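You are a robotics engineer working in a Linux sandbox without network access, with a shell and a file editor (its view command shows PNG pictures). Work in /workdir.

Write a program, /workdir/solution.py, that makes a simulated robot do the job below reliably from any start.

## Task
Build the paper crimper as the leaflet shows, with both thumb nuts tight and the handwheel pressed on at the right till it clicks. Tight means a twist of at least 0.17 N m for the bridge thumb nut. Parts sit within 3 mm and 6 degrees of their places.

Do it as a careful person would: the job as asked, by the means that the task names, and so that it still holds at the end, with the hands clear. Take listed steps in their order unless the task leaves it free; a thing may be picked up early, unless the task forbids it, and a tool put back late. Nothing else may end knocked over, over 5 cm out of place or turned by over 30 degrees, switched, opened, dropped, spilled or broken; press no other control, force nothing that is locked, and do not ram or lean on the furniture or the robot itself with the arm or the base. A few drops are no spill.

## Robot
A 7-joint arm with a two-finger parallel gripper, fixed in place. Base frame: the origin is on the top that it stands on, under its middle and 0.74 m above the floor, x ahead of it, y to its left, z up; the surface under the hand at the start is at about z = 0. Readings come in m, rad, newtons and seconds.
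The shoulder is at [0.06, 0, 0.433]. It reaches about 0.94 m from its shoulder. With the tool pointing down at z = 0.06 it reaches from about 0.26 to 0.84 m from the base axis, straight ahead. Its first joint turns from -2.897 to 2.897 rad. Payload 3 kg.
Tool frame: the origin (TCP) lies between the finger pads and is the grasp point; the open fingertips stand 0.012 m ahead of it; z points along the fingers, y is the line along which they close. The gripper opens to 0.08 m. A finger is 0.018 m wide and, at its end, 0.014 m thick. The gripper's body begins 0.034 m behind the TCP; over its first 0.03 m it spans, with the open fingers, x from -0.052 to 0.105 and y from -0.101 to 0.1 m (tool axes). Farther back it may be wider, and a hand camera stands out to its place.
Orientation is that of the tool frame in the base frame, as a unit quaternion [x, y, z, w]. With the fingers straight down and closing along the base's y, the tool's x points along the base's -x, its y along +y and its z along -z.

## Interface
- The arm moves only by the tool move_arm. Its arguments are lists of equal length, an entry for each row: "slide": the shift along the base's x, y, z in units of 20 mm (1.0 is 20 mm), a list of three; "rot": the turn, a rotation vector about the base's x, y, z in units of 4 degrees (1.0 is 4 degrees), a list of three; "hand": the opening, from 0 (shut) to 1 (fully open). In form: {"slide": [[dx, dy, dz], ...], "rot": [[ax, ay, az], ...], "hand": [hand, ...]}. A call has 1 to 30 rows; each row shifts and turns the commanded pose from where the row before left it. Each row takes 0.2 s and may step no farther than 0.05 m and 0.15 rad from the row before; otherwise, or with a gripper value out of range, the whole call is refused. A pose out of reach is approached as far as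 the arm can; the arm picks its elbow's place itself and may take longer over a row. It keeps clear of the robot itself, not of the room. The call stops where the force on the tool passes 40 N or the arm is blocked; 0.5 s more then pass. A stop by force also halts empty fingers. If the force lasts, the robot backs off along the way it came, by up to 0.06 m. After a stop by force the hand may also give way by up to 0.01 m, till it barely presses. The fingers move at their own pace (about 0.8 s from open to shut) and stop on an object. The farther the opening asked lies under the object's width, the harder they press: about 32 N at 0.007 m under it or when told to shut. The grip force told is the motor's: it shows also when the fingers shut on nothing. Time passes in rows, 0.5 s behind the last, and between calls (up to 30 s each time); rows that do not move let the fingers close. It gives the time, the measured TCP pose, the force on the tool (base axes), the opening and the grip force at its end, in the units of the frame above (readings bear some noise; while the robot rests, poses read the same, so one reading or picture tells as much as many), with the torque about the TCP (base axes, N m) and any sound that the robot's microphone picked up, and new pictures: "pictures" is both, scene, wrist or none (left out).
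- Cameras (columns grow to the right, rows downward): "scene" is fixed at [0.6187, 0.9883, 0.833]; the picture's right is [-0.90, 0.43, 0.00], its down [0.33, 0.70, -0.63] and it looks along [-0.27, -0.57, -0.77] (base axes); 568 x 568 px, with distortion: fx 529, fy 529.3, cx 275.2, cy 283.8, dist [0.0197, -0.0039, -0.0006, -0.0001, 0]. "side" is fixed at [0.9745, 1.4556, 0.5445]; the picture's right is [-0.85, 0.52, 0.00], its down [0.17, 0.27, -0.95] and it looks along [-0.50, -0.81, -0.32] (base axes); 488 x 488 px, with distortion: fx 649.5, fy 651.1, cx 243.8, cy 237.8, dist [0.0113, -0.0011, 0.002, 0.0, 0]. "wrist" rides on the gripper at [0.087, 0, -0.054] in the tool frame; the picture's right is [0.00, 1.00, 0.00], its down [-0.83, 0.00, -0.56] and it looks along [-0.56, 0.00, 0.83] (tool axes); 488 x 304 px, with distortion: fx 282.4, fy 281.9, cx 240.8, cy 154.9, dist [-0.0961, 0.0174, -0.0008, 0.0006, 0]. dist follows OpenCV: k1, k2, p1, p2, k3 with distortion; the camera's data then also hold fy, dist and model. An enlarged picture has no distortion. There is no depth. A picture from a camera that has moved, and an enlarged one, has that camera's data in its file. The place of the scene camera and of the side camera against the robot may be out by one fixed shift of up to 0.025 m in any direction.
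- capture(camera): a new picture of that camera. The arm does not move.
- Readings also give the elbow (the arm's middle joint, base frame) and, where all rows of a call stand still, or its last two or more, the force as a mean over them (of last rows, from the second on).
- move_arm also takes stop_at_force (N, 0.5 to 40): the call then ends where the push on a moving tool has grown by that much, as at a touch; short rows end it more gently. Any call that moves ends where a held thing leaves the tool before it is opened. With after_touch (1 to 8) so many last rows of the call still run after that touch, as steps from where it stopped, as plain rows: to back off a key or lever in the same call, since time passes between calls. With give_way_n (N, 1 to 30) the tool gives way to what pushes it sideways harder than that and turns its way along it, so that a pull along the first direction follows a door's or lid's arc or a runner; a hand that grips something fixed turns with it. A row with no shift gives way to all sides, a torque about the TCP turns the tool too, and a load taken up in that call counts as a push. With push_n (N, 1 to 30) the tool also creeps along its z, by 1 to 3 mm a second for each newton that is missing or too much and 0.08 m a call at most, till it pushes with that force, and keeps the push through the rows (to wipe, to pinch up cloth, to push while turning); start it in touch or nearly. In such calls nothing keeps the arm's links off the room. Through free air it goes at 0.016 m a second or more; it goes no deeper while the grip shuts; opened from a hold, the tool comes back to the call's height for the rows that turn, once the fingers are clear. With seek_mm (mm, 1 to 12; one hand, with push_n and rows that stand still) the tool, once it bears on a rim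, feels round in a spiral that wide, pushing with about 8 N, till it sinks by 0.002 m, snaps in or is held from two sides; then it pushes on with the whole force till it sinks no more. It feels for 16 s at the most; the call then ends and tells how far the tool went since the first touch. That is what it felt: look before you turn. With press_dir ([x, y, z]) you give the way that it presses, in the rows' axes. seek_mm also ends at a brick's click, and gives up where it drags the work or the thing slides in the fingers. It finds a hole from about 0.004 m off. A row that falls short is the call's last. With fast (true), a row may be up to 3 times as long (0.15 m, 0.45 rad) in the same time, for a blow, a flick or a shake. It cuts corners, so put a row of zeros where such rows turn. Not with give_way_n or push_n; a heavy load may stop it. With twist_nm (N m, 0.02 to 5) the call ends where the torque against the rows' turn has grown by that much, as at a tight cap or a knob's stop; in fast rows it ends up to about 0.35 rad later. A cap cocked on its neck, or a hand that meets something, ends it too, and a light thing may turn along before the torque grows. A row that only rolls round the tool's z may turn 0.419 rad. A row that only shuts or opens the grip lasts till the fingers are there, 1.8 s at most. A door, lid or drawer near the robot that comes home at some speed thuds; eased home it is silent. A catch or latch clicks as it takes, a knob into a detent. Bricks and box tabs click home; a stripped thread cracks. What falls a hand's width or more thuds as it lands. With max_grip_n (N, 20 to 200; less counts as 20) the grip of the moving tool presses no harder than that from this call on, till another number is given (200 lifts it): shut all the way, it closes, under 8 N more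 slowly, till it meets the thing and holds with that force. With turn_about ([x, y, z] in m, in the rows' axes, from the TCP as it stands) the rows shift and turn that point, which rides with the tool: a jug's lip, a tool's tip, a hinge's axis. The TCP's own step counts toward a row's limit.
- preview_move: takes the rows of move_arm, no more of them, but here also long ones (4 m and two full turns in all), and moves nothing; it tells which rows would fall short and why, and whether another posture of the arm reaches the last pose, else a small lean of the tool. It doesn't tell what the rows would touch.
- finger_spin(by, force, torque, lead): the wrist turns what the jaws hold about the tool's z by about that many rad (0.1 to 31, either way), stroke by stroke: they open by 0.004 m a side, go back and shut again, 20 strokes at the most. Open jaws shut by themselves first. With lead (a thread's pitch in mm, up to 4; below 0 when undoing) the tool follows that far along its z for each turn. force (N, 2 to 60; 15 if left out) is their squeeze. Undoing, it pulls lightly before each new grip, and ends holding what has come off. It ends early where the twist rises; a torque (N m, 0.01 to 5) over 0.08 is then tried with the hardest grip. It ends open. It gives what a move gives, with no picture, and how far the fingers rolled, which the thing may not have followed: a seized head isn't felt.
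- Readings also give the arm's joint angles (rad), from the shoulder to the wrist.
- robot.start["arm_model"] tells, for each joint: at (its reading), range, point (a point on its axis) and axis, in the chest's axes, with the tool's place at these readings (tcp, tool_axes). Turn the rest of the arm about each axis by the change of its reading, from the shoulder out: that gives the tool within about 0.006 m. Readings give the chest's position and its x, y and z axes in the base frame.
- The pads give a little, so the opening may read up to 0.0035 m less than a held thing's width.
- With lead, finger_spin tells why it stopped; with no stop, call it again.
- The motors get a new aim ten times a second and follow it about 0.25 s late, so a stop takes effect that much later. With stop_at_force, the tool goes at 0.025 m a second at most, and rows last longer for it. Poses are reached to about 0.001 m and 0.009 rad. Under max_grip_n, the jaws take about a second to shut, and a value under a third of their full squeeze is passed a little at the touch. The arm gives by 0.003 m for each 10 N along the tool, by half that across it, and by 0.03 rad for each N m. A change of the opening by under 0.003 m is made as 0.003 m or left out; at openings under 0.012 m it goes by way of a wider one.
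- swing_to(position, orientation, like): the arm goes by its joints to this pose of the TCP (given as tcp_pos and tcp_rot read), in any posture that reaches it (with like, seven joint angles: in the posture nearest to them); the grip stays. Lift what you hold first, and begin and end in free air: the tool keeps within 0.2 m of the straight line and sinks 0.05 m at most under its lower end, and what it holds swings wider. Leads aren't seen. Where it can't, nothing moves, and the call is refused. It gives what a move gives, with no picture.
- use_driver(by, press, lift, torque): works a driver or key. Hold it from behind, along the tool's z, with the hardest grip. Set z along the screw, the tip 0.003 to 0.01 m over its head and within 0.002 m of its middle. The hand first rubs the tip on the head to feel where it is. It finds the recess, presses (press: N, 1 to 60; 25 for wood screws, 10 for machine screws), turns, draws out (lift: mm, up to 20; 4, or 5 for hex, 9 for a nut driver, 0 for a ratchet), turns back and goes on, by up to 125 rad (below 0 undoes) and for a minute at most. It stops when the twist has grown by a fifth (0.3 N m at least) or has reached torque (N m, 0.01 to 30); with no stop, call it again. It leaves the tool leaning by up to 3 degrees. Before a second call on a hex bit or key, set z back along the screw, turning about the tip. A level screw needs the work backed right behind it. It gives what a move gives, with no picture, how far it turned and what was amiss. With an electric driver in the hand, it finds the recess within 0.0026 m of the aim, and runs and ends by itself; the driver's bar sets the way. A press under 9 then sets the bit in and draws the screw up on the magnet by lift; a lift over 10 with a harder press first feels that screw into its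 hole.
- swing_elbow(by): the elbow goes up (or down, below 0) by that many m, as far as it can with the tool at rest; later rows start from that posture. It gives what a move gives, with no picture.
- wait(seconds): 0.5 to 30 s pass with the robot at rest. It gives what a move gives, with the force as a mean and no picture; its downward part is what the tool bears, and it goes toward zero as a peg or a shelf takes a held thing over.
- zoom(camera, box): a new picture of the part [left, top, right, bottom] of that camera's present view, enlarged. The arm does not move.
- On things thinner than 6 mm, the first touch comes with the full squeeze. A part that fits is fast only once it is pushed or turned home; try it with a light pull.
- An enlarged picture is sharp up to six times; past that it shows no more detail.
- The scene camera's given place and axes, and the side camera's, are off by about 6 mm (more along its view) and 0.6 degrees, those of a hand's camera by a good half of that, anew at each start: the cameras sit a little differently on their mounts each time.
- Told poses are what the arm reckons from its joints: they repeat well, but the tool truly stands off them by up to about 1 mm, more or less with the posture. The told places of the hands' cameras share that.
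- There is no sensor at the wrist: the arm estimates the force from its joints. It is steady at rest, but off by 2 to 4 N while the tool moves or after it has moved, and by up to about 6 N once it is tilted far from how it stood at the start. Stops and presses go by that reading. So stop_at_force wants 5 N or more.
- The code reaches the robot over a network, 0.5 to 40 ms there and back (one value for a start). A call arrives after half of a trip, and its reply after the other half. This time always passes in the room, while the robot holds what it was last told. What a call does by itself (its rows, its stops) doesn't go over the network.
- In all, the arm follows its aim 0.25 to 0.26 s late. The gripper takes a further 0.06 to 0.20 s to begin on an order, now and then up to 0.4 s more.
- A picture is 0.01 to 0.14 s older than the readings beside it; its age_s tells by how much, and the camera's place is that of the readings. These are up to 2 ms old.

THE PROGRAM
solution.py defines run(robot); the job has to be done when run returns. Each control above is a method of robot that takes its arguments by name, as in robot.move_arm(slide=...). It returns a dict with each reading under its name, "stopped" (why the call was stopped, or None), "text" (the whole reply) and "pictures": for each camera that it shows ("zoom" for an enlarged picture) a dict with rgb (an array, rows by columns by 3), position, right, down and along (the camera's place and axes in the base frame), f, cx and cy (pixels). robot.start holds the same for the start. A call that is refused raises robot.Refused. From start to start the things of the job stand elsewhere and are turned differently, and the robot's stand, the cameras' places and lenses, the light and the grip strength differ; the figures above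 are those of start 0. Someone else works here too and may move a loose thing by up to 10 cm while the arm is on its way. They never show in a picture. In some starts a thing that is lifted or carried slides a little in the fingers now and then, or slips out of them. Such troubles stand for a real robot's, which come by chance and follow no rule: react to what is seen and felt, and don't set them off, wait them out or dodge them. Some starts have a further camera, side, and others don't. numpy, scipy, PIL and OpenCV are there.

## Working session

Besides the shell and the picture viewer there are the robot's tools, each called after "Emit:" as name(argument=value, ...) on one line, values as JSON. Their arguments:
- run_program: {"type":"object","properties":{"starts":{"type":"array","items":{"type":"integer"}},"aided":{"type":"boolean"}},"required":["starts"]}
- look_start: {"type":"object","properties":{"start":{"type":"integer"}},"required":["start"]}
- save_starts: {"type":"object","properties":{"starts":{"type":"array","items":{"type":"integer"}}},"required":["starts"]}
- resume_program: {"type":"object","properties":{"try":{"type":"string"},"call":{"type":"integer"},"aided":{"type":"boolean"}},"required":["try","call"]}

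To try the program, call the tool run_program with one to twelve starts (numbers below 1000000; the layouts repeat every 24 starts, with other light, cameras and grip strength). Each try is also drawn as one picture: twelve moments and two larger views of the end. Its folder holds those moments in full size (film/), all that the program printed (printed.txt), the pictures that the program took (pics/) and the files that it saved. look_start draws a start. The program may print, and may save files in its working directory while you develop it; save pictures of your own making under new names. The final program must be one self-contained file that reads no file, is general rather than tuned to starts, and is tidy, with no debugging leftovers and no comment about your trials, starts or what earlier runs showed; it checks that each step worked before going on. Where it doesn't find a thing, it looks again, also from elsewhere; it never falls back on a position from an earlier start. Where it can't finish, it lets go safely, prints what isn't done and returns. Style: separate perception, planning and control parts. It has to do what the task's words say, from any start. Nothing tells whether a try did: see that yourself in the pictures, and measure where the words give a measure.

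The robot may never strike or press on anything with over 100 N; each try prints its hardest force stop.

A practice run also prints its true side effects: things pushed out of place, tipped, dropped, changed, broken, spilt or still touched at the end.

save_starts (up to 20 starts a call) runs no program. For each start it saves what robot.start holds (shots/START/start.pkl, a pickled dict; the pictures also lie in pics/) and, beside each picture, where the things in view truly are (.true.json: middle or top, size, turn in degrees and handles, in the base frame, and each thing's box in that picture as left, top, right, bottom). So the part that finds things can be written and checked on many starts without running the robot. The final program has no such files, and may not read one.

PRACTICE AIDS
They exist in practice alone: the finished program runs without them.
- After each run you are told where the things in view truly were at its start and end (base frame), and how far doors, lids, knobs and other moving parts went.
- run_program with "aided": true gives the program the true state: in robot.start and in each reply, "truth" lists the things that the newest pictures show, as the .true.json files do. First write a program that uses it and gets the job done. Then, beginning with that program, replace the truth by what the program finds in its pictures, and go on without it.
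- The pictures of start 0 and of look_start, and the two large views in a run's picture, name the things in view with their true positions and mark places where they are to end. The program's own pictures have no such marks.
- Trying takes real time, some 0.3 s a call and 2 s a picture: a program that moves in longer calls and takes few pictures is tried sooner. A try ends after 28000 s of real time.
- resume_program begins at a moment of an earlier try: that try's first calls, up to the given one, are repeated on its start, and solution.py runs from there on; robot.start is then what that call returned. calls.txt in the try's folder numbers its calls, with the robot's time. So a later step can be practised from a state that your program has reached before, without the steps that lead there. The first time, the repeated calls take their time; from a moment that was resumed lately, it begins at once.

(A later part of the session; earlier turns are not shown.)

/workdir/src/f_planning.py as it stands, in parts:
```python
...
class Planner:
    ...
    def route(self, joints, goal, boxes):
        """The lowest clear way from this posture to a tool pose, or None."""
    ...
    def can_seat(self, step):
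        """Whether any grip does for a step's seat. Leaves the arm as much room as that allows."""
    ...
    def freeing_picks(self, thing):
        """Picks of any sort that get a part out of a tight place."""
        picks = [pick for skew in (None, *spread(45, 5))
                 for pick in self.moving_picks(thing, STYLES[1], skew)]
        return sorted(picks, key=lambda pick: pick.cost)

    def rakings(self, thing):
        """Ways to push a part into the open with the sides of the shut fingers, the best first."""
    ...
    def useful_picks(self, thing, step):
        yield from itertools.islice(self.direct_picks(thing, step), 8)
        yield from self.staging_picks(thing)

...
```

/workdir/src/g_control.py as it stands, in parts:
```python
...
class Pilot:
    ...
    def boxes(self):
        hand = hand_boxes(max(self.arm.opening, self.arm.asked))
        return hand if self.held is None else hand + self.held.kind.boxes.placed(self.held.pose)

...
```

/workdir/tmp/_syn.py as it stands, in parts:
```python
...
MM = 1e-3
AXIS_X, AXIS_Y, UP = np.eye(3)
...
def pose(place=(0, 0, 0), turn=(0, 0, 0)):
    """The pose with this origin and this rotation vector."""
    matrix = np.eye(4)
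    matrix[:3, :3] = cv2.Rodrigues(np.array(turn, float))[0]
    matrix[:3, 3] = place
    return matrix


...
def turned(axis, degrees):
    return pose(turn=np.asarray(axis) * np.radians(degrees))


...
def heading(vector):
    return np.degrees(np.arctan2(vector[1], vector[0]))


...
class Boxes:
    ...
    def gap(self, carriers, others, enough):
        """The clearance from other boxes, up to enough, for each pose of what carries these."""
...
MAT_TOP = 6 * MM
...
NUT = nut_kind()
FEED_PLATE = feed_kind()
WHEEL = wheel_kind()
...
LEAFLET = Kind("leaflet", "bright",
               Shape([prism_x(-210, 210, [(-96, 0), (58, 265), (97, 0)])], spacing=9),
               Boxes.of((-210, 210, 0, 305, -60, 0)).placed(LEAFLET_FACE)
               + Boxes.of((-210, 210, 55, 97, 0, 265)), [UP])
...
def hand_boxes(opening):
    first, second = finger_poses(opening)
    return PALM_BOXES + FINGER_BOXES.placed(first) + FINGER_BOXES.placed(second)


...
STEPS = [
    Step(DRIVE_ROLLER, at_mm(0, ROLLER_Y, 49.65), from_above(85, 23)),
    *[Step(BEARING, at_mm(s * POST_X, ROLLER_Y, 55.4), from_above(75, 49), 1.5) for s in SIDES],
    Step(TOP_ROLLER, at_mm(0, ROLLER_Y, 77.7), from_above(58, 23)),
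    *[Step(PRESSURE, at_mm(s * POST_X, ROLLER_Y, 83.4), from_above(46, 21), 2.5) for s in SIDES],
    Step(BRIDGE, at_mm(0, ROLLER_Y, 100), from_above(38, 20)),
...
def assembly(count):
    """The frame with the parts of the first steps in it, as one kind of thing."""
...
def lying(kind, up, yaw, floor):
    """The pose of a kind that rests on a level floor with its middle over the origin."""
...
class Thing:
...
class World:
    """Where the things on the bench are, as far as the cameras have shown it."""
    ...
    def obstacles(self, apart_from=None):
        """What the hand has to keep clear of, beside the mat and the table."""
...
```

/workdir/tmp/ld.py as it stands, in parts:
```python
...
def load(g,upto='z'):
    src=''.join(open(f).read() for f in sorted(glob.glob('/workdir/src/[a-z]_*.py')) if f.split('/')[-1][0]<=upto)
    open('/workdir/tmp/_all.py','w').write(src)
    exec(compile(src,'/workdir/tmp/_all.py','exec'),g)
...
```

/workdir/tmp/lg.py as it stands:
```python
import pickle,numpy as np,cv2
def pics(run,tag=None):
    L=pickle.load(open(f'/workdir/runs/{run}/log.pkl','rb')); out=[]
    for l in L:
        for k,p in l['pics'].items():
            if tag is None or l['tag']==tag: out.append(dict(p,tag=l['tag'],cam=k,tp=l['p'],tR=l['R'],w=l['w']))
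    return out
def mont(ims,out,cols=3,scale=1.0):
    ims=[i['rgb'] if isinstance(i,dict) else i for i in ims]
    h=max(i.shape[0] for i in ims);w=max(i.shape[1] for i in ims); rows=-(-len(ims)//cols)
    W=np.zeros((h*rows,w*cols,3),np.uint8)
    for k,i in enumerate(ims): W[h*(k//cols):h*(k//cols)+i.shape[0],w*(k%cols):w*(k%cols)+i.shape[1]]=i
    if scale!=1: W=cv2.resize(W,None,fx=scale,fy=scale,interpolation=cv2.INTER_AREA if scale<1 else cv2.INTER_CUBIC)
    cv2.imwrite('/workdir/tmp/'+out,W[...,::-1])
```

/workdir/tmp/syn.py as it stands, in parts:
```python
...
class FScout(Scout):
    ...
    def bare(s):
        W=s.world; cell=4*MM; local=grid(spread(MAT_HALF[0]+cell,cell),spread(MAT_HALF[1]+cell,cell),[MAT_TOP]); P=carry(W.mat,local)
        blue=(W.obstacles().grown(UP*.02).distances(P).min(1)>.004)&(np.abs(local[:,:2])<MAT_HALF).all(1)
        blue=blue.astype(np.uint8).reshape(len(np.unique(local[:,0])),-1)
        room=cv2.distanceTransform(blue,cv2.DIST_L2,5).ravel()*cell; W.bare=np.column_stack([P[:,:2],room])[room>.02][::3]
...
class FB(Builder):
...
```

```bash
cd /workdir; ls -d runs/*/dev.txt | wc -l; for f in $(ls runs/05[0-9]*/dev.txt runs/06*/dev.txt | tail -8); do echo == $f; awk '/do =====.*nut/{p=1} /do =====.*feed/{p=0} p' $f | grep -A3 -B3 " enter" | cut -c1-170; done | head -90
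```

```text
91
== runs/057_start50/dev.txt
  #257 [94] held nut q0.95 (s0.93 c0.99 v0.77 e50) d-0.0 0.7 0.0 -0.1 0.1 0.0
  #259 [95] held nut q0.95 (s0.92 c0.99 v0.79 e51) d-0.0 -0.1 0.0 -0.0 0.1 0.0
  #260 [96] frame frame q0.58 (s0.69 c0.59 v0.82 e329) d-0.2 -0.0 0.1 -0.0 0.1 -0.0
#261 t485 enter 
  #263 move_arm {'push_n': 10, 'seek_mm': 4, 'press_dir': [-0.000755306621859892, 0.0057396417963154886, -0.9999832428715772]} z0.1331 f[-0.3, 1.2, 0.5] w0.0238  row 3: i
  #267 [97] seated nut q0.92 (s0.87 c0.99 v1.00 e64) d-0.6 -0.2 3.9 0.2 -0.0 0.2
#267 t501 tighten 
--
  #300 [105] held nut q0.96 (s0.93 c1.00 v0.84 e61) d0.3 0.4 1.5 0.0 -0.5 0.0
  #302 [106] held nut q0.95 (s0.93 c1.00 v0.80 e56) d-0.0 0.3 -0.1 -0.0 0.2 0.0
  #303 [107] frame frame q0.30 (s0.81 c0.17 v0.69 e247) d-0.4 0.1 -0.2 -0.0 -0.0 0.1
#304 t705 enter 
  #309 [108] seated nut q0.91 (s0.87 c0.97 v1.00 e65) d0.2 0.4 4.9 0.4 0.1 0.1
#309 t719 tighten 
  #316 finger_spin {'by': np.float64(12.92255561837865), 'force': 60, 'torque': 0.3, 'lead': 1.0} z0.1305 f[0.7, -1.1, -0.4] w0.0376  None fingers rolled: 12.915 strokes:
== runs/057_start53/dev.txt
  #287 [113] held nut q0.99 (s0.98 c1.00 v0.87 e61) d-0.1 0.4 -0.5 0.0 0.4 0.0
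  #289 [114] held nut q0.98 (s0.97 c1.00 v0.75 e53) d0.0 0.7 -0.0 0.2 -0.1 0.0
  #290 [115] frame frame q0.50 (s0.63 c0.54 v0.91 e466) d0.0 -0.1 0.1 0.0 0.0 -0.0
#291 t494 enter 
  #292 move_arm {'stop_at_force': 8} z0.1344 f[-0.5, -0.4, 0.3] w0.0235  row 5: the force on the tool changed by as 
  #296 [116] seated nut q0.93 (s0.89 c0.99 v1.00 e66) d-0.2 0.2 4.6 0.2 0.2 -0.1
#296 t507 tighten 
--
  #333 [125] held nut q0.94 (s0.90 c1.00 v0.76 e56) d-0.0 1.0 -0.1 0.3 0.1 0.0
  #335 [126] held nut q0.93 (s0.89 c1.00 v0.76 e54) d0.0 0.0 0.1 0.3 0.1 0.0
  #336 [127] frame frame q0.50 (s0.74 c0.46 v0.79 e475) d0.1 0.1 -0.3 0.0 0.1 -0.0
#337 t719 enter 
  #338 move_arm {'stop_at_force': 8} z0.1366 f[-2.2, -0.7, 0.4] w0.0235  row 5: the force on the tool changed by as 
  #339 move_arm {'push_n': 10, 'seek_mm': 4, 'press_dir': [-0.007686255656395243, 0.0018470497689477717, -0.9999687544524252]} z0.1336 f[0.3, 1.6, 0.8] w0.0235  row 3: it
  #343 [128] seated nut q0.90 (s0.85 c0.99 v1.00 e61) d-0.3 0.2 5.0 0.3 0.0 -0.1
== runs/057_start81/dev.txt
  #326 [112] held nut q0.95 (s0.93 c0.98 v1.00 e65) d0.2 -0.1 0.9 0.2 -0.3 -0.0
  #328 [113] held nut q0.96 (s0.94 c0.98 v1.00 e66) d0.0 0.3 0.2 0.1 0.1 0.0
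  #329 [114] frame frame q0.51 (s0.78 c0.44 v0.91 e507) d-0.2 -0.3 0.0 -0.0 0.1 0.0
#330 t594 enter 
  #335 [115] seated nut q0.89 (s0.82 c0.99 v1.00 e63) d0.2 0.1 6.0 -1.1 0.5 -0.2
#335 t604 tighten 
  #342 finger_spin {'by': np.float64(15.03852028664683), 'force': 60, 'torque': 0.3, 'lead': 1.0} z0.1325 f[-1.0, 0.0, 1.5] w0.0381  None fingers rolled: 15.045 strokes: 
--
  #394 [126] held nut q0.97 (s0.94 c0.99 v1.00 e69) d-0.1 0.3 -0.4 0.7 0.1 -0.0
  #396 [127] held nut q0.95 (s0.92 c1.00 v1.00 e69) d0.1 -0.0 0.7 0.3 -0.2 -0.0
  #397 [128] frame frame q0.48 (s0.85 c0.36 v0.84 e397) d0.1 -0.2 0.1 0.0 -0.1 -0.0
#398 t871 enter 
  #403 [129] seated nut q0.87 (s0.78 c1.00 v1.00 e64) d-0.3 0.4 5.8 -0.7 0.5 -0.4
#403 t881 tighten 
  #410 finger_spin {'by': np.float64(14.701186061192667), 'force': 60, 'torque': 0.3, 'lead': 1.0} z0.1312 f[-0.3, 0.1, 0.2] w0.0381  None fingers rolled: 14.696 strokes:
== runs/058_start2/dev.txt
== runs/059_start9/dev.txt
  #309 [103] held nut q0.97 (s0.95 c0.99 v0.96 e64) d0.1 -0.2 0.6 -0.2 -0.1 0.0
  #311 [104] held nut q0.96 (s0.93 c0.99 v0.97 e66) d-0.1 0.1 -0.3 -0.0 0.2 0.0
  #312 [105] frame frame q0.52 (s0.79 c0.44 v0.90 e519) d-0.1 -0.0 0.1 -0.0 0.0 -0.0
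#313 t545 enter 
  #314 move_arm {'stop_at_force': 8} z0.1341 f[1.3, -0.3, 0.1] w0.0237  row 5: the force on the tool changed by as 
  #318 [106] seated nut q0.91 (s0.85 c0.99 v1.00 e67) d0.4 -0.0 5.8 -1.0 0.7 0.1
#318 t556 tighten 
--
  #351 [113] held nut q0.96 (s0.94 c1.00 v0.87 e62) d-0.0 -0.9 1.5 -0.2 0.3 -0.1
  #353 [114] held nut q0.95 (s0.91 c0.99 v0.90 e61) d-0.1 0.4 -0.3 0.0 0.2 -0.0
  #354 [115] frame frame q0.45 (s0.80 c0.35 v0.85 e365) d0.1 -0.1 0.3 0.0 -0.0 -0.0
#355 t801 enter 
  #356 move_arm {'stop_at_force': 8} z0.1383 f[2.4, -0.2, -1.1] w0.0237  row 4: the force on the tool changed by as 
  #357 move_arm {'push_n': 10, 'seek_mm': 4, 'press_dir': [-0.0011307181594827859, -0.0024449617414254586, -0.9999963718126811]} z0.135 f[0.3, -0.7, 0.0] w0.0237  row 3: 
  #361 [116] seated nut q0.88 (s0.81 c0.99 v1.00 e65) d0.1 0.3 5.6 -0.8 0.6 0.3
== runs/060_start9/dev.txt
  #44 [12] held nut q0.97 (s0.95 c0.99 v0.94 e64) d-0.1 -0.4 -0.3 -0.1 0.5 -0.0
  #46 [13] held nut q0.96 (s0.94 c0.99 v0.97 e68) d-0.0 0.1 -0.1 0.1 0.2 0.0
  #47 [14] frame frame q0.52 (s0.79 c0.44 v0.89 e512) d0.0 0.2 0.2 -0.0 0.0 0.0
#48 t542 enter 
  #49 move_arm {'stop_at_force': 8} z0.1336 f[0.2, -3.1, 0.4] w0.0237  row 5: the force on the tool changed by as 
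  #53 [15] seated nut q0.92 (s0.87 c0.99 v1.00 e66) d0.7 -0.3 5.5 -0.7 0.7 -0.0
#53 t555 tighten 
== runs/061_start9/dev.txt
  #59 [12] held nut q0.96 (s0.94 c0.99 v0.89 e60) d-0.2 -0.8 -0.6 -0.5 0.7 -0.0
  #61 [13] held nut q0.97 (s0.95 c0.99 v0.88 e58) d0.1 -0.0 0.4 -0.3 0.1 0.0
  #62 [14] frame frame q0.35 (s0.80 c0.23 v0.58 e238) d-0.0 -0.2 -0.2 -0.0 0.0 -0.0
#63 t575 enter 
  #64 move_arm {'stop_at_force': 8} z0.1331 f[-1.0, -1.0, 0.5] w0.0239  row 5: the force on the tool changed by as 
  #65 move_arm {'twist_nm': 0.44999999999999996} z0.1329 f[5.8, 1.2, -1.9] w0.0237 tz0.1 q7 2.053 None out of reach, approached as far as the arm can: row 19 (row 19: joi
  #68 [15] seated nut q0.94 (s0.90 c0.99 v1.00 e67) d-0.1 -0.5 5.8 0.2 -0.4 -0.2
== runs/062_start9/dev.txt
```

```bash
cd /workdir; cat > tmp/nutstat.py <<'E'
import pickle,glob,numpy as np
for f in sorted(glob.glob('runs/*/log.pkl')):
    try: L=pickle.load(open(f,'rb'))
    except Exception as e: continue
    z=None; out=[]
    for i,(n,kw,o) in enumerate(L):
        if not isinstance(o,dict): continue
        if n=='move_arm' and kw.get('stop_at_force')==8 and abs(o['gripper_width']-0.0237)<0.001 and o['tcp_pos'][2]>0.12:
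            goal=z+0.02*np.sum(np.array(kw['slide'])[:,2])
            s=f"{(o['tcp_pos'][2]-goal)*1e3:.1f}{'F' if o['stopped'] else ''}"
            t=o['time_s']
            for n2,k2,o2 in L[i+1:i+6]:
                if not isinstance(o2,dict): break
                if 'seek_mm' in k2: s+=f" seek{(o2['tcp_pos'][2]-goal)*1e3:.1f}/xy{np.linalg.norm(np.array(o2['tcp_pos'][:2])-o['tcp_pos'][:2])*1e3:.1f}/{o2['time_s']-t:.0f}s"; last=str(o2['stopped'])
                if 'twist_nm' in k2: s+=f" turn{(o2['tcp_pos'][2]-goal)*1e3:.1f} f{np.round(o2['ft_force'])}"
                if o2.get('heard'): s+=' '+str(o2['heard'])
            out.append(s)
        if 'tcp_pos' in o: z=o['tcp_pos'][2]
    if out: print(f.split('/')[1], ' | '.join(out))
E
python tmp/nutstat.py; grep -h "seek_mm" runs/*/dev.txt | grep "w0.023" | sed 's/.*w0.023. *//' | cut -c1-260 | sort | uniq -c | sort -rn | head -20
```

```text
      1 row 3: it sank and bears again, or is held the tool went since the first touch: [0.001, -0.0007, -0.0027]
      1 row 3: it sank and bears again, or is held the tool went since the first touch: [0.0008, -0.0003, -0.003]
      1 row 3: it sank and bears again, or is held the tool went since the first touch: [0.0004, 0.0, -0.0028]
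      1 row 3: it sank and bears again, or is held the tool went since the first touch: [0.0003, -0.0003, -0.0036]
      1 row 3: it sank and bears again, or is held the tool went since the first touch: [0.0002, -0.002, -0.003]
      1 row 3: it sank and bears again, or is held the tool went since the first touch: [0.0001, -0.0002, -0.0027]
      1 row 3: it sank and bears again, or is held the tool went since the first touch: [-0.0019, -0.0025, -0.0029]
      1 row 3: it sank and bears again, or is held the tool went since the first touch: [-0.0017, 0.0014, -0.0031]
      1 row 3: it sank and bears again, or is held the tool went since the first touch: [-0.0013, -0.0001, -0.0024]
      1 row 3: it sank and bears again, or is held the tool went since the first touch: [-0.001, -0.0014, -0.0034]
      1 row 3: it sank and bears again, or is held the tool went since the first touch: [-0.0002, -0.0002, -0.0023]Traceback (most recent call last):
  File "/workdir/tmp/nutstat.py", line 6, in <module>
    for i,(n,kw,o) in enumerate(L):
          ^^^^^^^^
ValueError: too many values to unpack (expected 3)
```

```bash
cd /workdir; sed -i 's/    z=None; out=\[\]/    if not L or len(L[0])!=3: continue\n    z=None; out=[]/' tmp/nutstat.py; python tmp/nutstat.py 2>&1 | sed 's/  */ /g' | cut -c1-200
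```

```text
021_start6 0.4F turn-0.3 f[-6. -3. -2.] | 1.2F turn0.7 f[-6. -1. -1.]
025_start1 1.5F turn1.0 f[ 6. -2. -4.] | 2.5 seek-0.3/xy0.7/6s turn-1.3 f[ 1. -1. -0.]
025_start2 -0.3F turn-0.7 f[ 1. -2. -3.] | -0.5F turn-1.1 f[-7. 2. -1.]
028_start0 1.9 seek-0.8/xy0.6/5s turn-1.4 f[ 4. 0. -2.] | -0.0 turn-0.8 f[ 2. -4. -1.]
028_start5 1.8 turn-0.8 f[ 2. -7. -4.] | -0.2F turn-0.2 f[-5. -6. 1.]
031_start0 0.3F turn-0.1 f[ 4. -4. 0.] | 0.7 turn-0.3 f[ 5. -8. -2.]
031_start10 0.5F turn0.0 f[ 1. -6. 0.] | 0.3F turn0.1 f[ 0. -3. 0.]
031_start11 -0.1F turn-0.1 f[ 5. 2. -1.] | 0.5F turn0.2 f[2. 2. 1.]
031_start3 -0.1 turn-0.8 f[-3. 4. -2.] | -0.4F turn-1.1 f[-1. 7. -3.]
031_start4 0.1F turn-0.0 f[ 3. 6. -4.] | 0.5F turn-0.3 f[-3. 0. -2.]
031_start6 -0.7F turn-1.2 f[-4. 2. -2.] | 0.5F turn-0.1 f[-7. -0. -1.]
031_start7 -0.2F turn-1.0 f[-2. -3. -2.] | 0.1F turn-0.7 f[-5. -0. -3.]
031_start8 1.2 turn0.3 f[ 2. 2. -0.] | 0.1 turn-0.5 f[ 9. 4. -6.]
032_start24 2.7 seek0.3/xy0.1/4s turn-0.5 f[-1. -4. -0.] | 2.1 seek-1.0/xy3.3/9s turn-1.3 f[-4. 0. -1.]
032_start25 0.4F turn-0.2 f[-4. 1. -3.] | 0.3 turn-0.6 f[-0. -1. -3.]
041_start13 -0.1F turn-0.8 f[ 1. 4. -1.] | 3.4F seek0.2/xy1.3/6s turn-0.2 f[13. 3. -3.]
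041_start14 2.7F seek-0.4/xy2.2/7s turn-1.2 f[-2. 10. -1.] | 0.3F turn-0.2 f[-7. 0. 1.]
041_start15 0.6 turn0.2 f[ 7. 4. -4.] | 0.9 turn0.2 f[ 6. 8. -2.]
041_start16 0.5 turn-0.3 f[ 8. -3. -2.] | 0.5F turn0.1 f[ 6. -5. -5.]
041_start18 2.1 seek-0.1/xy0.5/6s turn-0.7 f[-0. -3. -1.] | 2.0 seek-0.8/xy1.3/7s turn-1.3 f[-1. -4. 0.]
041_start22 0.8F turn0.2 f[ 3. -4. -2.] | -0.3F turn-0.6 f[ 5. 3. -3.]
041_start23 0.2F turn-0.1 f[ 0. -2. -3.] | 0.2F turn-0.1 f[ 6. -7. -6.]
055_start36 2.7F seek-0.8/xy1.4/6s turn-1.6 f[-2. -4. 1.] | 2.2F seek-0.7/xy0.6/5s turn-0.9 f[-3. -4. -2.]
055_start38 0.3F turn-0.2 f[ 5. 4. -5.] | 2.4F seek-0.3/xy1.2/5s turn-0.8 f[-3. -1. -2.]
055_start41 -0.2F turn-0.7 f[-1. -8. -2.] | 0.5F turn-0.1 f[ 1. -8. -3.]
055_start43 -0.1F turn-0.6 f[-7. 1. -2.] | -0.1F turn-0.6 f[-4. -1. -3.]
055_start45 0.9F turn0.2 f[ 3. -2. -4.] | 0.9F turn0.4 f[ 5. -4. -3.]
055_start57 1.1F turn0.5 f[-2. 7. -1.] | 0.0F turn-0.5 f[-5. 2. -6.]
057_start42 0.6F turn-0.6 f[-2. -8. -2.] | 0.0 turn-1.0 f[-4. -4. -4.]
057_start44 2.5 seek-1.2/xy0.7/7s turn-1.5 f[-3. -7. 2.] | 0.3F turn-0.2 f[-2. -3. -3.]
057_start49 2.3F seek-1.1/xy1.5/6s turn-1.7 f[ 3. 5. -3.] | 1.6F turn1.9 f[ 0. 0. -2.]
057_start50 2.3 seek-0.5/xy0.4/5s turn-1.3 f[ 1. 6. -1.] | 1.6 turn-1.1 f[ 3. 4. -3.]
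057_start53 0.7F turn0.3 f[-4. 1. -2.] | 2.7F seek-0.3/xy1.7/6s turn-0.6 f[-4. 7. -3.]
057_start81 0.5 turn-0.3 f[ 1. 3. -4.] | 1.2 turn-1.4 f[ 4. -2. -4.]
059_start9 0.8F turn0.3 f[-6. -8. -4.] | 3.8F seek0.5/xy2.0/6s turn-0.0 f[ 1. -8. -6.]
060_start9 1.0F turn0.5 f[-6. -7. -3.]
061_start9 0.7F turn0.5 f[ 6. 1. -2.]
```

```bash
cd /workdir; cat tmp/runsyn.sh; cat tmp/ed.py; echo ---; head -60 tmp/hard.py; echo ---; head -50 dev/x_nut.py; ls shots | head -40; nproc
```

```text
#!/bin/bash
cd /workdir/tmp; : > syn.out
printf '%s\n' "$@" | xargs -P2 -I{} sh -c 'timeout 120 python syn.py {} >> syn.out 2>&1 || echo {} HANG >> syn.out'
sed "s/'raked [a-z ]*': .,\? \?/R /g; s/'there is no place for the [a-z .]*': .,\? \?/P /g" syn.out | cut -c1-170
def path(f): return '/workdir/' + (f if '.' in f else f'src/{f}.py')
def sub(f, a, b):
    f = path(f); s = open(f).read(); assert s.count(a) == 1, (f, a[:60], s.count(a)); open(f, 'w').write(s.replace(a, b))
def between(f, a, b, new):
    f = path(f); s = open(f).read(); i = s.index(a); j = s.index(b, i) if b else len(s); open(f, 'w').write(s[:i] + new + s[j:])
---
from dv import *
TR={12:(0,472,97),14:(285,296,46),17:(6,477,91),19:(-21,434,87),21:(457,33,3),9:(-35,-367,94)}
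def fixw(W,k):
    t=TR[k]; W.leaflet=Thing(LEAFLET,pose((t[0]*MM,t[1]*MM,0))@turned(UP,t[2]),doubt=4*MM); W.strikes=[]
def case(k):
    if k==9:
        b,_,(th,view)=undump('/workdir/dev/s35.pkl'); fixw(b.world,9); return b,b.world,b.planner,STEPS[0],th
    start,n,idn=CASES[k]
    b,_,a = state((41,start),n); W=b.world; step=a[0]; fixw(W,k)
    T=undump(rd((41,start))+'/ids.pkl')[idn][1] if k!=19 else pose((.2097,.1798,.0237))@turned(UP,90)
    th=min([t for t in W.loose if t.kind is step.kind], key=lambda t:np.linalg.norm(t.pose[:3,3]-T[:3,3]))
    th.pose=T; th.doubt=0
    if k==14: th.pose=shifted(straightened(th.kind,th.pose,10),UP*0.0017)
    return b,W,b.planner,step,th
CASES={12:(12,101,3),14:(14,371,16),17:(17,225,10),21:(21,158,5),19:(19,101,3)}
def desc2(T): return f"yaw{heading(T[:3,1]):.0f} p{np.degrees(np.arcsin(T[2,0])):.0f} r{np.degrees(np.arcsin(T[2,1])):.0f} at{np.round(T[:3,3]*1e3)}"
def dp(b,th,p):
    P=b.planner; W=b.world; h=hand_boxes(p.opening); g=h.gap(p.tool[None],W.obstacles(th),.02)[0]; gp=h.gap(p.tool[None],PLINTH_BOXES,.03)[0]
    r=P.route(b.arm.joints,p.stand_off,h); q=P.kinematics.solve(p.way_out[-1][None])[0][0]
    r2=P.route(q,pose((.45,0,.35))@POINTING_DOWN,h+th.kind.boxes.placed(p.in_hand))
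    return f"{desc2(p.tool)} w{p.width*1e3:.0f}/{p.opening*1e3:.0f} skew{apart(inverse(p.tool)@th.pose,p.in_hand)[1]:.0f} out{np.round(p.leaving[-1]*1e3)} c{p.cost:.1f} gap{g*1e3:.1f} plinth{gp*1e3:.1f} route {r is not None:d}{r2 is not None:d}"
if __name__=='__main__':
  for k in map(int,sys.argv[1:]):
    b,W,P,step,th=case(k)
    print('==',k,th.kind.name,np.round(th.middle*1e3),np.round(th.pose[2,:3],2))
    for name,f in [x for x in (('useful',lambda:itertools.islice(P.useful_picks(th,step),4)),('free',lambda:P.freeing_picks(th)[:8]),('rake',lambda:P.rakings(th)[:10])) if x[0] in os.environ.get('W','useful free rake')]:
        t0=time.time(); L=list(f()); print(name,f'{time.time()-t0:.0f}s')
        with W.without([th]):
            for p in L: print('   ',dp(b,th,p))
---
def DEV(robot):
    b, name, (step, gap) = resumed(robot, '/workdir/runs/025_start2/state_419.pkl')
    arm = b.arm
    def nut():
        o = robot.capture(camera='wrist')
        c = [t for t in o['truth'] if 'nut' in t['name']]
        t = min(c, key=lambda t: np.linalg.norm(np.array(t['centre']) - arm.tool[:3, 3]))
        return t['centre'], t['yaw']
    deep_grip = pose((0, 0, FINGERTIP + 2.3 * MM)) @ POINTING_DOWN
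    b.pilot.width = NUT.widths[1] * MM
    b.let_go()
    seat = at_mm(z=-step.short) @ b.stations(step, deep_grip)[-1]
    wound_up = shifted(b.world.frame.pose @ seat @ inverse(deep_grip), UP * gap)
    b.pilot.travel(shifted(wound_up, UP * 0.035))
    arm.glide(wound_up, step=5 * MM, stop_at_force=9); arm.settle(wound_up)
    print('R', arm.tool[:3, 3], nut())
    for by, tq in [(12, .17), (12, .17), (12, .17), (6, .17), (1, .17), (1, .17), (1, .17), (1, .17), (1, .28), (1, .28), (1, .28), (1, .28)]:
        o = robot.finger_spin(by=by, force=20, torque=tq, lead=1); arm.read(o)
        print('R', by, tq, o['time_s'], o['tcp_pos'], o['joint angles'], o['text'].split('\n')[-3:], {k: v for k, v in o.items() if 'roll' in k}, nut())
0
1
10
11
12
13
14
15
16
17
18
19
2
20
21
22
23
3
4
5
6
7
8
9
2
```

```bash
cd /workdir; cat tmp/syn.py; cat tmp/dv.py; ls runs/*start13*/state* 2>/dev/null | tr '\n' ' '; wc -l tmp/syn.out; tail -5 tmp/syn.out | cut -c1-200
```

```text
import os; os.environ['OMP_NUM_THREADS']='1'; os.environ['OPENBLAS_NUM_THREADS']='1'
import glob,sys,pickle,time,io,contextlib,copy
_src=''.join(open(f).read() for f in sorted(glob.glob('/workdir/src/[a-z]_*.py')))
exec(compile(_src,'/workdir/tmp/_syn.py','exec'))
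MATS=pickle.load(open('/workdir/tmp/mats.pkl','rb'))
def make(seed):
    r=np.random.default_rng(seed); i=r.integers(24); i=9 if 1000<=seed<2000 else i; start=pickle.load(open(f'/workdir/shots/{i}/start.pkl','rb'))
    M=shifted(MATS[i],(*r.uniform(-.015,.015,2),0))@turned(UP,r.uniform(-2,2))
    W=World(); W.mat=M
    W.frame=Thing(assembly(0),M@pose((r.uniform(-.02,.07),r.uniform(-.09,.09),MAT_TOP))@turned(UP,r.uniform(0,360)))
    W.leaflet=Thing(LEAFLET,M@pose((r.uniform(-.05,.09) if i!=9 else -.107,r.uniform(.29,.36),0))@turned(UP,r.uniform(-8,14)),doubt=4*MM)
    def put(k,x,y,yaw,floor): return Thing(k,M@pose((x,y,0))@lying(k,k.rests[0],yaw,floor))
    W.loose=[put(DRIVE_ROLLER,.228,.11,r.uniform(-2,2),.010),put(TOP_ROLLER,-.22,.11,0,.010),put(BRIDGE,-.2,-.08,0,.0135),put(WHEEL,.276,-.08,r.choice([0,180]),.009)]
    for k,s in ((FEED_PLATE,1),(NUT,1),(NUT,-1),(BEARING,1),(BEARING,-1),(PRESSURE,1),(PRESSURE,-1)):
        while True:
            x=s*r.uniform(.2 if k is NUT else .02,.365); y=r.uniform(*{NUT:(-.065,.155),FEED_PLATE:(-.145,.2)}.get(k,(-.175,.2)))
            if r.random()<.5 and abs(y)>.14: continue
            t=put(k,x,y,r.uniform(0,360),MAT_TOP if abs(y)<.165 else 0); rad=np.hypot(*t.middle[:2])
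            if not .214<rad<.89 or np.linalg.norm((t.middle-W.frame.middle)[:2])<.115: continue
            if t.middle[0]<.17 and -.14<t.middle[1]<.23: continue
            if k.boxes.gap(t.pose[None],W.obstacles(),.03)[0]>.01: break
        W.loose.append(t)
    return start,W,i
class FArm(Arm):
    def __init__(s,robot):
        Arm.__init__(s,robot); s.K=Kinematics(robot.start); s.K.low-=.05; s.K.high+=.05; s.K.low[2],s.K.high[2]=-1.6,1.6; s.next=0
    def go(s,q,T):
        q2,st=s.K.solve(T[None],q,6)
        if not np.isfinite(st[0]): q2,st=s.K.solve(T[None],q,32)
        return (q2[0] if np.isfinite(st[0]) or np.abs(q2[0]-q).max()<.5 else q),np.isfinite(st[0])
    def follow(s,poses,**o):
        for T in (poses if abs(s.joints[4])>1.2 else poses[2::3]+poses[-1:]):
            s.joints,ok=s.go(s.joints,T); s.tool=T if ok else s.K.forward(s.joints[None])[0][0]
        s.heard+='snap'*('stop_at_force' in o and o['stop_at_force']==14 and s.b.world.done==10)
        return True
    def move(s,steps,**o): return True
    def can_reach(s,*poses):
        q=s.joints
        for T in poses:
            q,ok=s.go(q,T)
            if not ok: return False
        return True
    def swing(s,T,q): s.joints,s.tool=q,T; return True
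    def spin(s,a,t): return True
    def grip(s,o): s.asked=min(o,FULL_OPENING); s.opening=s.asked if o else s.next
class FScout(Scout):
    def prepare(s):
        s.park(); s.bare()
    def bare(s):
        W=s.world; cell=4*MM; local=grid(spread(MAT_HALF[0]+cell,cell),spread(MAT_HALF[1]+cell,cell),[MAT_TOP]); P=carry(W.mat,local)
        blue=(W.obstacles().grown(UP*.02).distances(P).min(1)>.004)&(np.abs(local[:,:2])<MAT_HALF).all(1)
        blue=blue.astype(np.uint8).reshape(len(np.unique(local[:,0])),-1)
        room=cv2.distanceTransform(blue,cv2.DIST_L2,5).ravel()*cell; W.bare=np.column_stack([P[:,:2],room])[room>.02][::3]
    def survey(s): s.park(); s.world.stray=None; s.bare()
    def look_further(s,kind):
        if s.world.stray is None: yield
        s.survey(); yield
        s.world.strikes.clear(); yield
    def inspect(s,t):
        for _ in s.circle(t,max(.17,2.8*t.kind.shape.radius),2): t.doubt=0.; return 1
        print('no viewpoint',t.kind.name)
    def review(s,t,v): pass
    def measure_held(s): return True
    def measure_frame(s): return True
    def seat_gap(s,step): return 0. if s.b.put_in else np.inf
class FB(Builder):
    def __init__(s,start,W):
        class R: pass
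        R.start=start; s.arm,s.world=FArm(R),W; s.planner=Planner(start,W); s.pilot=Pilot(s.arm,W,s.planner); s.scout=FScout(R,s.pilot); s.offered=False
        s.arm.b=s.scout.b=s; s.put_in=False; s.n=0; s.ev=[]
    def take(s,t,p): s.arm.next=p.width; s.n+=1; Builder.take(s,t,p)
    def withdraw(s,step): s.put_in=True; Builder.withdraw(s,step)
    def do(s,step): s.step=step; Builder.do(s,step); s.put_in=False
    def rake(s,t,v):
        s.arm.next=0; n=len(s.planner.failures); r=Builder.rake(s,t,v)
        if r:
            back=s.arm.tool@pose((0,0,.04)); d=(back-s.planner.failures[n])[:3,3]*(1,1,0)*.8; t.pose=shifted(t.pose,d); print('raked',t.kind.name)
        return r
def one(seed,quiet=True):
    start,W,i=make(seed); b=FB(start,W); t0=time.process_time(); out=io.StringIO()
    with contextlib.redirect_stdout(out) if quiet else contextlib.nullcontext():
        with suppress(Setback): b.build()
    msgs=[l.replace('Setback: ','') for l in out.getvalue().split('\n') if l]
    extra=''
    if W.done<11:
        k=STEPS[W.done].kind; extra=f"FAIL {W.done} {k.name} at {[np.round(t.middle[:2]*1e3).tolist() for t in W.loose if t.kind is k]} frame {np.round(W.frame.middle[:2]*1e3)} {heading(W.frame.pose[:3,0]):.0f}"
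    print(seed,f'L{i} takes {b.n} {time.process_time()-t0:.0f}s',extra,{m:msgs.count(m) for m in msgs} or '',flush=True)
    return b
if __name__=='__main__':
    ATTEMPTS=5
    for seed in ([int(a) for a in sys.argv[1:]] if len(sys.argv)!=2 or ':' not in sys.argv[1] else range(*map(int,sys.argv[1].split(':')))): one(seed)
import os; os.environ['OMP_NUM_THREADS']='1'; os.environ['OPENBLAS_NUM_THREADS']='1'
import glob,sys
from ld import draw,shot
from lg import mont
_src=''.join(open(f).read() for f in sorted(glob.glob('/workdir/src/[a-z]_*.py')))+open('/workdir/dev/tail.py').read()
open('/workdir/tmp/_all.py','w').write(_src); exec(compile(_src,'/workdir/tmp/_all.py','exec'))
def rd(r):
    if isinstance(r,tuple): return f"/workdir/runs/{r[0]:03d}_start{r[1]}"
    return sorted(glob.glob(f'/workdir/runs/{int(r):03d}_*' if str(r).isdigit() else f'/workdir/runs/*{r}'))[-1]
def state(r,n=None):
    fs=sorted(glob.glob(rd(r)+'/state_*.pkl'),key=lambda f:int(f.split('_')[-1][:-4]))
    return undump(fs[-1] if n is None else rd(r)+f'/state_{n}.pkl')
def fits(r): return undump(rd(r)+'/fits.pkl')
def show(r,idx,cols=3,scale=1.0,gamma=.7):
    F=fits(r); ims=[]
    for i in idx:
        name,views,kind,T,B,a=F[i]; im=draw(views[-1],[(kind,T)],scale,gamma,B); cv2.putText(im,f'{i} {name[6:]}',(3,15),0,.5,(255,255,0)); ims.append(im)
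    mont(ims,'a.png',cols)
if __name__=='__main__': show(sys.argv[1],list(map(int,sys.argv[2:])))
runs/041_start13/state_101.pkl runs/041_start13/state_124.pkl runs/041_start13/state_129.pkl runs/041_start13/state_151.pkl runs/041_start13/state_155.pkl runs/041_start13/state_178.pkl runs/041_start13/state_182.pkl runs/041_start13/state_205.pkl runs/041_start13/state_209.pkl runs/041_start13/state_22.pkl runs/041_start13/state_233.pkl runs/041_start13/state_238.pkl runs/041_start13/state_252.pkl runs/041_start13/state_279.pkl runs/041_start13/state_285.pkl runs/041_start13/state_298.pkl runs/041_start13/state_322.pkl runs/041_start13/state_326.pkl runs/041_start13/state_353.pkl runs/041_start13/state_43.pkl runs/041_start13/state_47.pkl runs/041_start13/state_70.pkl runs/041_start13/state_75.pkl runs/041_start13/state_96.pkl 12 tmp/syn.out
1018 L9 takes 13 50s FAIL 9 feed plate at [[269.0, 85.0]] frame [ 245. -217.] -164 {'raked silver drive roller': 2, 'the seat of the feed plate is out of reach.': 5}
1002 L9 takes 14 40s  {'raked silver drive roller': 2}
1041 L9 takes 14 47s  {'raked silver drive roller': 2}
1008 HANG
1044 HANG
```

```bash
cd /workdir/tmp; cat > s37.py <<'E'
from syn import *
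def desc2(T): return f"yaw{heading(T[:3,1]):.0f} p{np.degrees(np.arcsin(T[2,0])):.0f} r{np.degrees(np.arcsin(T[2,1])):.0f} at{np.round(T[:3,3]*1e3)}"
def case(doubt=4*MM,dy=0,done=8):
    start=pickle.load(open('/workdir/shots/13/start.pkl','rb'))
    W=World(); W.mat=pose((.45,-.27,0)); W.done=done
    W.frame=Thing(assembly(done),pose((.439,-.192,MAT_TOP))@turned(UP,-79))
    W.leaflet=Thing(LEAFLET,pose((.516,.034+dy,0))@turned(UP,-3),doubt=doubt)
    put=lambda k,x,y,yaw,fl: Thing(k,pose((x,y,0))@lying(k,k.rests[0],yaw,fl))
    W.loose=[put(NUT,.556,-.076,-17,0),put(FEED_PLATE,.644,-.412,7,MAT_TOP),put(WHEEL,.726,-.35,177,.009)]
    b=FB(start,W); b.scout.bare(); return b,W,b.planner,W.loose[0]
if __name__=='__main__':
  for doubt,dy in ((4*MM,0),(4*MM,-3*MM),(18*MM,0)):
    b,W,P,th=case(doubt,dy); step=STEPS[8]; P.can_seat(step)
    print('==',doubt,dy,'nut gap',NUT.boxes.gap(th.pose[None],W.obstacles(th),.03))
    for name,f in (('useful',lambda:itertools.islice(P.useful_picks(th,step),4)),('free',lambda:P.freeing_picks(th)[:4]),('rake',lambda:P.rakings(th)[:4])):
        t0=time.time(); L=list(f()); print(name,f'{time.time()-t0:.0f}s')
        for p in L: print('   ',desc2(p.tool),np.round(p.leaving[-1]*1e3),round(p.cost,1),P.route(b.arm.joints,p.stand_off,hand_boxes(.08)) is not None,P.route(b.arm.joints,p.stand_off,hand_boxes(.035)) is not None)
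E
python s37.py; cd ..; awk '$2>780 && $2<1030' runs/064_start37/calls.txt | grep -v "swing_to\|capture" | tr '\n' ';' | sed 's/ s / /g; s/move_arm/mv/g'
```

```text
== 0.004 0 nut gap [-0.00655088]
useful 0s
free 2s
rake 0s
== 0.004 -0.003 nut gap [-0.00914539]
useful 1s
free 3s
rake 0s
== 0.018000000000000002 0 nut gap [-0.02055088]
useful 0s
free 3s
rake 0s
377 780.5 mv;378 780.5 zoom;379 782.9 mv;384 791.7 zoom;386 798.0 mv;387 798.0 preview_move;388 798.0 zoom;389 801.5 mv;392 804.5 zoom;393 804.6 zoom;394 804.6 zoom;395 804.7 zoom;396 804.7 zoom;397 804.8 zoom;399 815.0 mv;400 815.0 zoom;401 817.4 mv;403 820.0 mv;404 820.1 zoom;405 822.0 mv;431 862.0 zoom;433 868.2 mv;434 868.2 preview_move;435 868.2 zoom;436 877.2 mv;439 879.6 zoom;440 879.7 zoom;441 879.7 zoom;442 879.8 zoom;443 879.8 zoom;444 879.9 zoom;446 889.6 mv;447 889.6 zoom;448 891.8 mv;450 894.5 mv;451 894.5 zoom;452 896.9 mv;487 946.1 mv;488 946.2 zoom;489 948.4 mv;491 952.8 zoom;497 960.0 zoom;499 966.2 mv;500 966.2 preview_move;501 966.3 zoom;502 969.7 mv;505 972.8 zoom;506 972.8 zoom;507 972.9 zoom;508 972.9 zoom;509 973.0 zoom;510 973.0 zoom;512 981.5 mv;513 981.5 zoom;514 983.8 mv;516 986.4 mv;517 986.5 zoom;518 988.3 mv;
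```

```bash
cd /workdir; cat > dev/probe.py <<'E'
import numpy as np
def state(robot, tag, o):
    t = robot.capture(camera="wrist")["truth"]
    near = min((x for x in t if "nut" in x["name"]), key=lambda x: np.linalg.norm(np.array(x["centre"]) - o["tcp_pos"]))
    print(tag, o["time_s"], o["tcp_pos"], o["ft_force"], "nut", near["centre"], [x["centre"] for x in t if "frame" in x["name"]], o["stopped"], o["text"].split("\n")[-1][:120])
def run(robot):
    state(robot, "before", robot.start)
    for k in range(2):
        o = robot.move_arm(slide=[[0, 0, 0]] * 3, rot=[[0, 0, 0]] * 3, hand=[0] * 3, push_n=10, seek_mm=4, press_dir=[0, 0, -1], pictures="none")
        state(robot, "seek", o)
E
cp dev/probe.py solution.py; for s in 58 39 46; do grep -B14 -m1 finger_spin runs/064_start$s/calls.txt | tr '\n' ';' | sed 's/ s / /g; s/move_arm/mv/g'; echo; done
```

```text
290 465.2 zoom;291 467.1 zoom;292 468.7 mv;293 470.4 mv;294 477.1 mv;295 478.7 mv;296 479.8 mv;297 479.9 zoom;298 481.2 mv;299 482.0 mv;300 487.2 swing_to;301 488.2 mv;302 490.1 mv;303 491.0 mv;304 536.0 finger_spin;
294 466.4 zoom;295 468.5 zoom;296 470.2 mv;297 472.0 mv;298 478.0 mv;299 479.5 mv;300 480.6 mv;301 480.7 zoom;302 481.9 mv;303 482.8 mv;304 488.0 swing_to;305 488.9 mv;306 490.8 mv;307 491.7 mv;308 537.2 finger_spin;
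245 412.8 zoom;246 414.9 zoom;247 416.4 mv;248 417.9 mv;249 425.9 mv;250 427.4 mv;251 428.5 mv;252 428.5 zoom;253 429.9 mv;254 431.9 mv;255 437.2 swing_to;256 438.1 mv;257 440.3 mv;258 441.2 mv;259 484.6 finger_spin;
```

Emit:
resume_program(try="064_start37", call=242, aided=true)

```text
start 37: the program ran to its end; ended at 424 s after 5 calls; force stops 0; side effects: crimp nut1 is still touched; picture: runs/068_start37/film.png
truly, at the start (base frame, m): paper crimper frame middle [0.439, -0.192, 0.064], turned -79.0 degrees; silver drive roller middle [0.678, -0.16, 0.024], turned -104.0 degrees; gold top roller middle [0.23, -0.16, 0.024], turned -88.0 degrees; white bearing block middle [0.225, -0.288, 0.02], turned 85.0 degrees; black pressure block middle [0.219, -0.217, 0.014], turned 35.0 degrees; white bearing block middle [0.652, -0.247, 0.02], turned -126.0 degrees; black pressure block middle [0.564, -0.226, 0.014], turned -130.0 degrees; silver bridge middle [0.25, -0.35, 0.017], turned 0.0 degrees; black feed plate middle [0.644, -0.412, 0.019], turned 7.0 degrees; bridge thumb nut middle [0.138, -0.275, 0.012], turned 78.0 degrees; bridge thumb nut middle [0.76, -0.269, 0.012], turned -83.0 degrees; black handwheel middle [0.726, -0.35, 0.034], turned 177.0 degrees; blue project board middle [0.45, -0.27, 0.011], turned 0.0 degrees
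truly, at the end (base frame, m): paper crimper frame middle [0.439, -0.193, 0.064], turned -79.0 degrees; silver drive roller middle [0.457, -0.197, 0.056], turned 11.0 degrees; gold top roller middle [0.455, -0.189, 0.084], turned 11.0 degrees; white bearing block middle [0.465, -0.24, 0.076], turned 101.0 degrees; white bearing block middle [0.446, -0.139, 0.076], turned -79.0 degrees; black pressure block middle [0.465, -0.239, 0.098], turned 101.0 degrees; silver bridge middle [0.455, -0.189, 0.11], turned 101.0 degrees; black feed plate middle [0.644, -0.412, 0.019], turned 7.0 degrees; bridge thumb nut middle [0.138, -0.275, 0.012], turned 78.0 degrees; bridge thumb nut middle [0.484, -0.235, 0.125], turned 117.0 degrees; black handwheel middle [0.726, -0.35, 0.034], turned 178.0 degrees; blue project board middle [0.45, -0.27, 0.011], turned 0.0 degrees; paper crimper leaflet middle [0.516, 0.034, 0.133], turned -3.0 degrees
before 411.3 [0.4848, -0.2364, 0.1356] [0.1, 1.7, 1.3] nut [0.485, -0.237, 0.128] [[0.439, -0.192, 0.064]] stopped in row 5: the force on the tool changed by as much as was asked; the commanded pose now lies on the row's line, as far along as the tool got stopped in row 5: the force on the tool changed by as much as was asked; the commanded pose now lies on the row's line, 
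seek 418.7 [0.4836, -0.2354, 0.1326] [0.4, 0.9, 0.8] nut [0.484, -0.235, 0.125] [[0.439, -0.193, 0.064]] stopped in row 3: it sank and bears again, or is held from two sides; the commanded pose is now the measured one stopped in row 3: it sank and bears again, or is held from two sides; the commanded pose is now the measured one
seek 424.2 [0.4836, -0.2353, 0.1324] [1.1, 1.9, 0.8] nut [0.484, -0.235, 0.125] [[0.439, -0.193, 0.064]] stopped in row 3: it sank and bears again, or is held from two sides; the commanded pose is now the measured one stopped in row 3: it sank and bears again, or is held from two sides; the commanded pose is now the measured one
```

Emit:
resume_program(try="064_start37", call=295, aided=true)

```text
start 37: the program ran to its end; ended at 501 s after 5 calls; force stops 0; side effects: crimp nut0 is still touched; picture: runs/069_start37/film.png
truly, at the start (base frame, m): paper crimper frame middle [0.439, -0.192, 0.064], turned -79.0 degrees; silver drive roller middle [0.678, -0.16, 0.024], turned -104.0 degrees; gold top roller middle [0.23, -0.16, 0.024], turned -88.0 degrees; white bearing block middle [0.225, -0.288, 0.02], turned 85.0 degrees; black pressure block middle [0.219, -0.217, 0.014], turned 35.0 degrees; white bearing block middle [0.652, -0.247, 0.02], turned -126.0 degrees; black pressure block middle [0.564, -0.226, 0.014], turned -130.0 degrees; silver bridge middle [0.25, -0.35, 0.017], turned 0.0 degrees; black feed plate middle [0.644, -0.412, 0.019], turned 7.0 degrees; bridge thumb nut middle [0.138, -0.275, 0.012], turned 78.0 degrees; bridge thumb nut middle [0.76, -0.269, 0.012], turned -83.0 degrees; black handwheel middle [0.726, -0.35, 0.034], turned 177.0 degrees; blue project board middle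 [0.45, -0.27, 0.011], turned 0.0 degrees
truly, at the end (base frame, m): paper crimper frame middle [0.439, -0.192, 0.064], turned -79.0 degrees; silver drive roller middle [0.457, -0.197, 0.056], turned 11.0 degrees; gold top roller middle [0.456, -0.189, 0.084], turned 11.0 degrees; white bearing block middle [0.466, -0.24, 0.076], turned 101.0 degrees; white bearing block middle [0.446, -0.139, 0.076], turned -79.0 degrees; black pressure block middle [0.466, -0.239, 0.098], turned 101.0 degrees; silver bridge middle [0.455, -0.189, 0.11], turned 101.0 degrees; black feed plate middle [0.644, -0.412, 0.019], turned 7.0 degrees; bridge thumb nut middle [0.485, -0.235, 0.125], turned 144.0 degrees; bridge thumb nut middle [0.556, -0.076, 0.006], turned -17.0 degrees; black handwheel middle [0.726, -0.35, 0.034], turned 178.0 degrees; blue project board middle [0.45, -0.27, 0.011], turned 0.0 degrees; paper crimper leaflet middle [0.516, 0.034, 0.133], turned -3.0 degrees
before 488.8 [0.4842, -0.2361, 0.1339] [-0.1, 2.4, -0.4] nut [0.485, -0.236, 0.127] [[0.439, -0.192, 0.064]] None chest axes: [[1.0, 0.0, 0.0], [0.0, 1.0, 0.0], [0.0, 0.0, 1.0]]
seek 495.2 [0.4843, -0.2361, 0.1322] [-1.3, 0.7, 0.9] nut [0.485, -0.235, 0.125] [[0.439, -0.192, 0.064]] stopped in row 3: it sank and bears again, or is held from two sides; the commanded pose is now the measured one stopped in row 3: it sank and bears again, or is held from two sides; the commanded pose is now the measured one
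seek 500.7 [0.4842, -0.236, 0.132] [-1.6, 1.0, 0.6] nut [0.485, -0.235, 0.125] [[0.439, -0.192, 0.064]] stopped in row 3: it sank and bears again, or is held from two sides; the commanded pose is now the measured one stopped in row 3: it sank and bears again, or is held from two sides; the commanded pose is now the measured one
```

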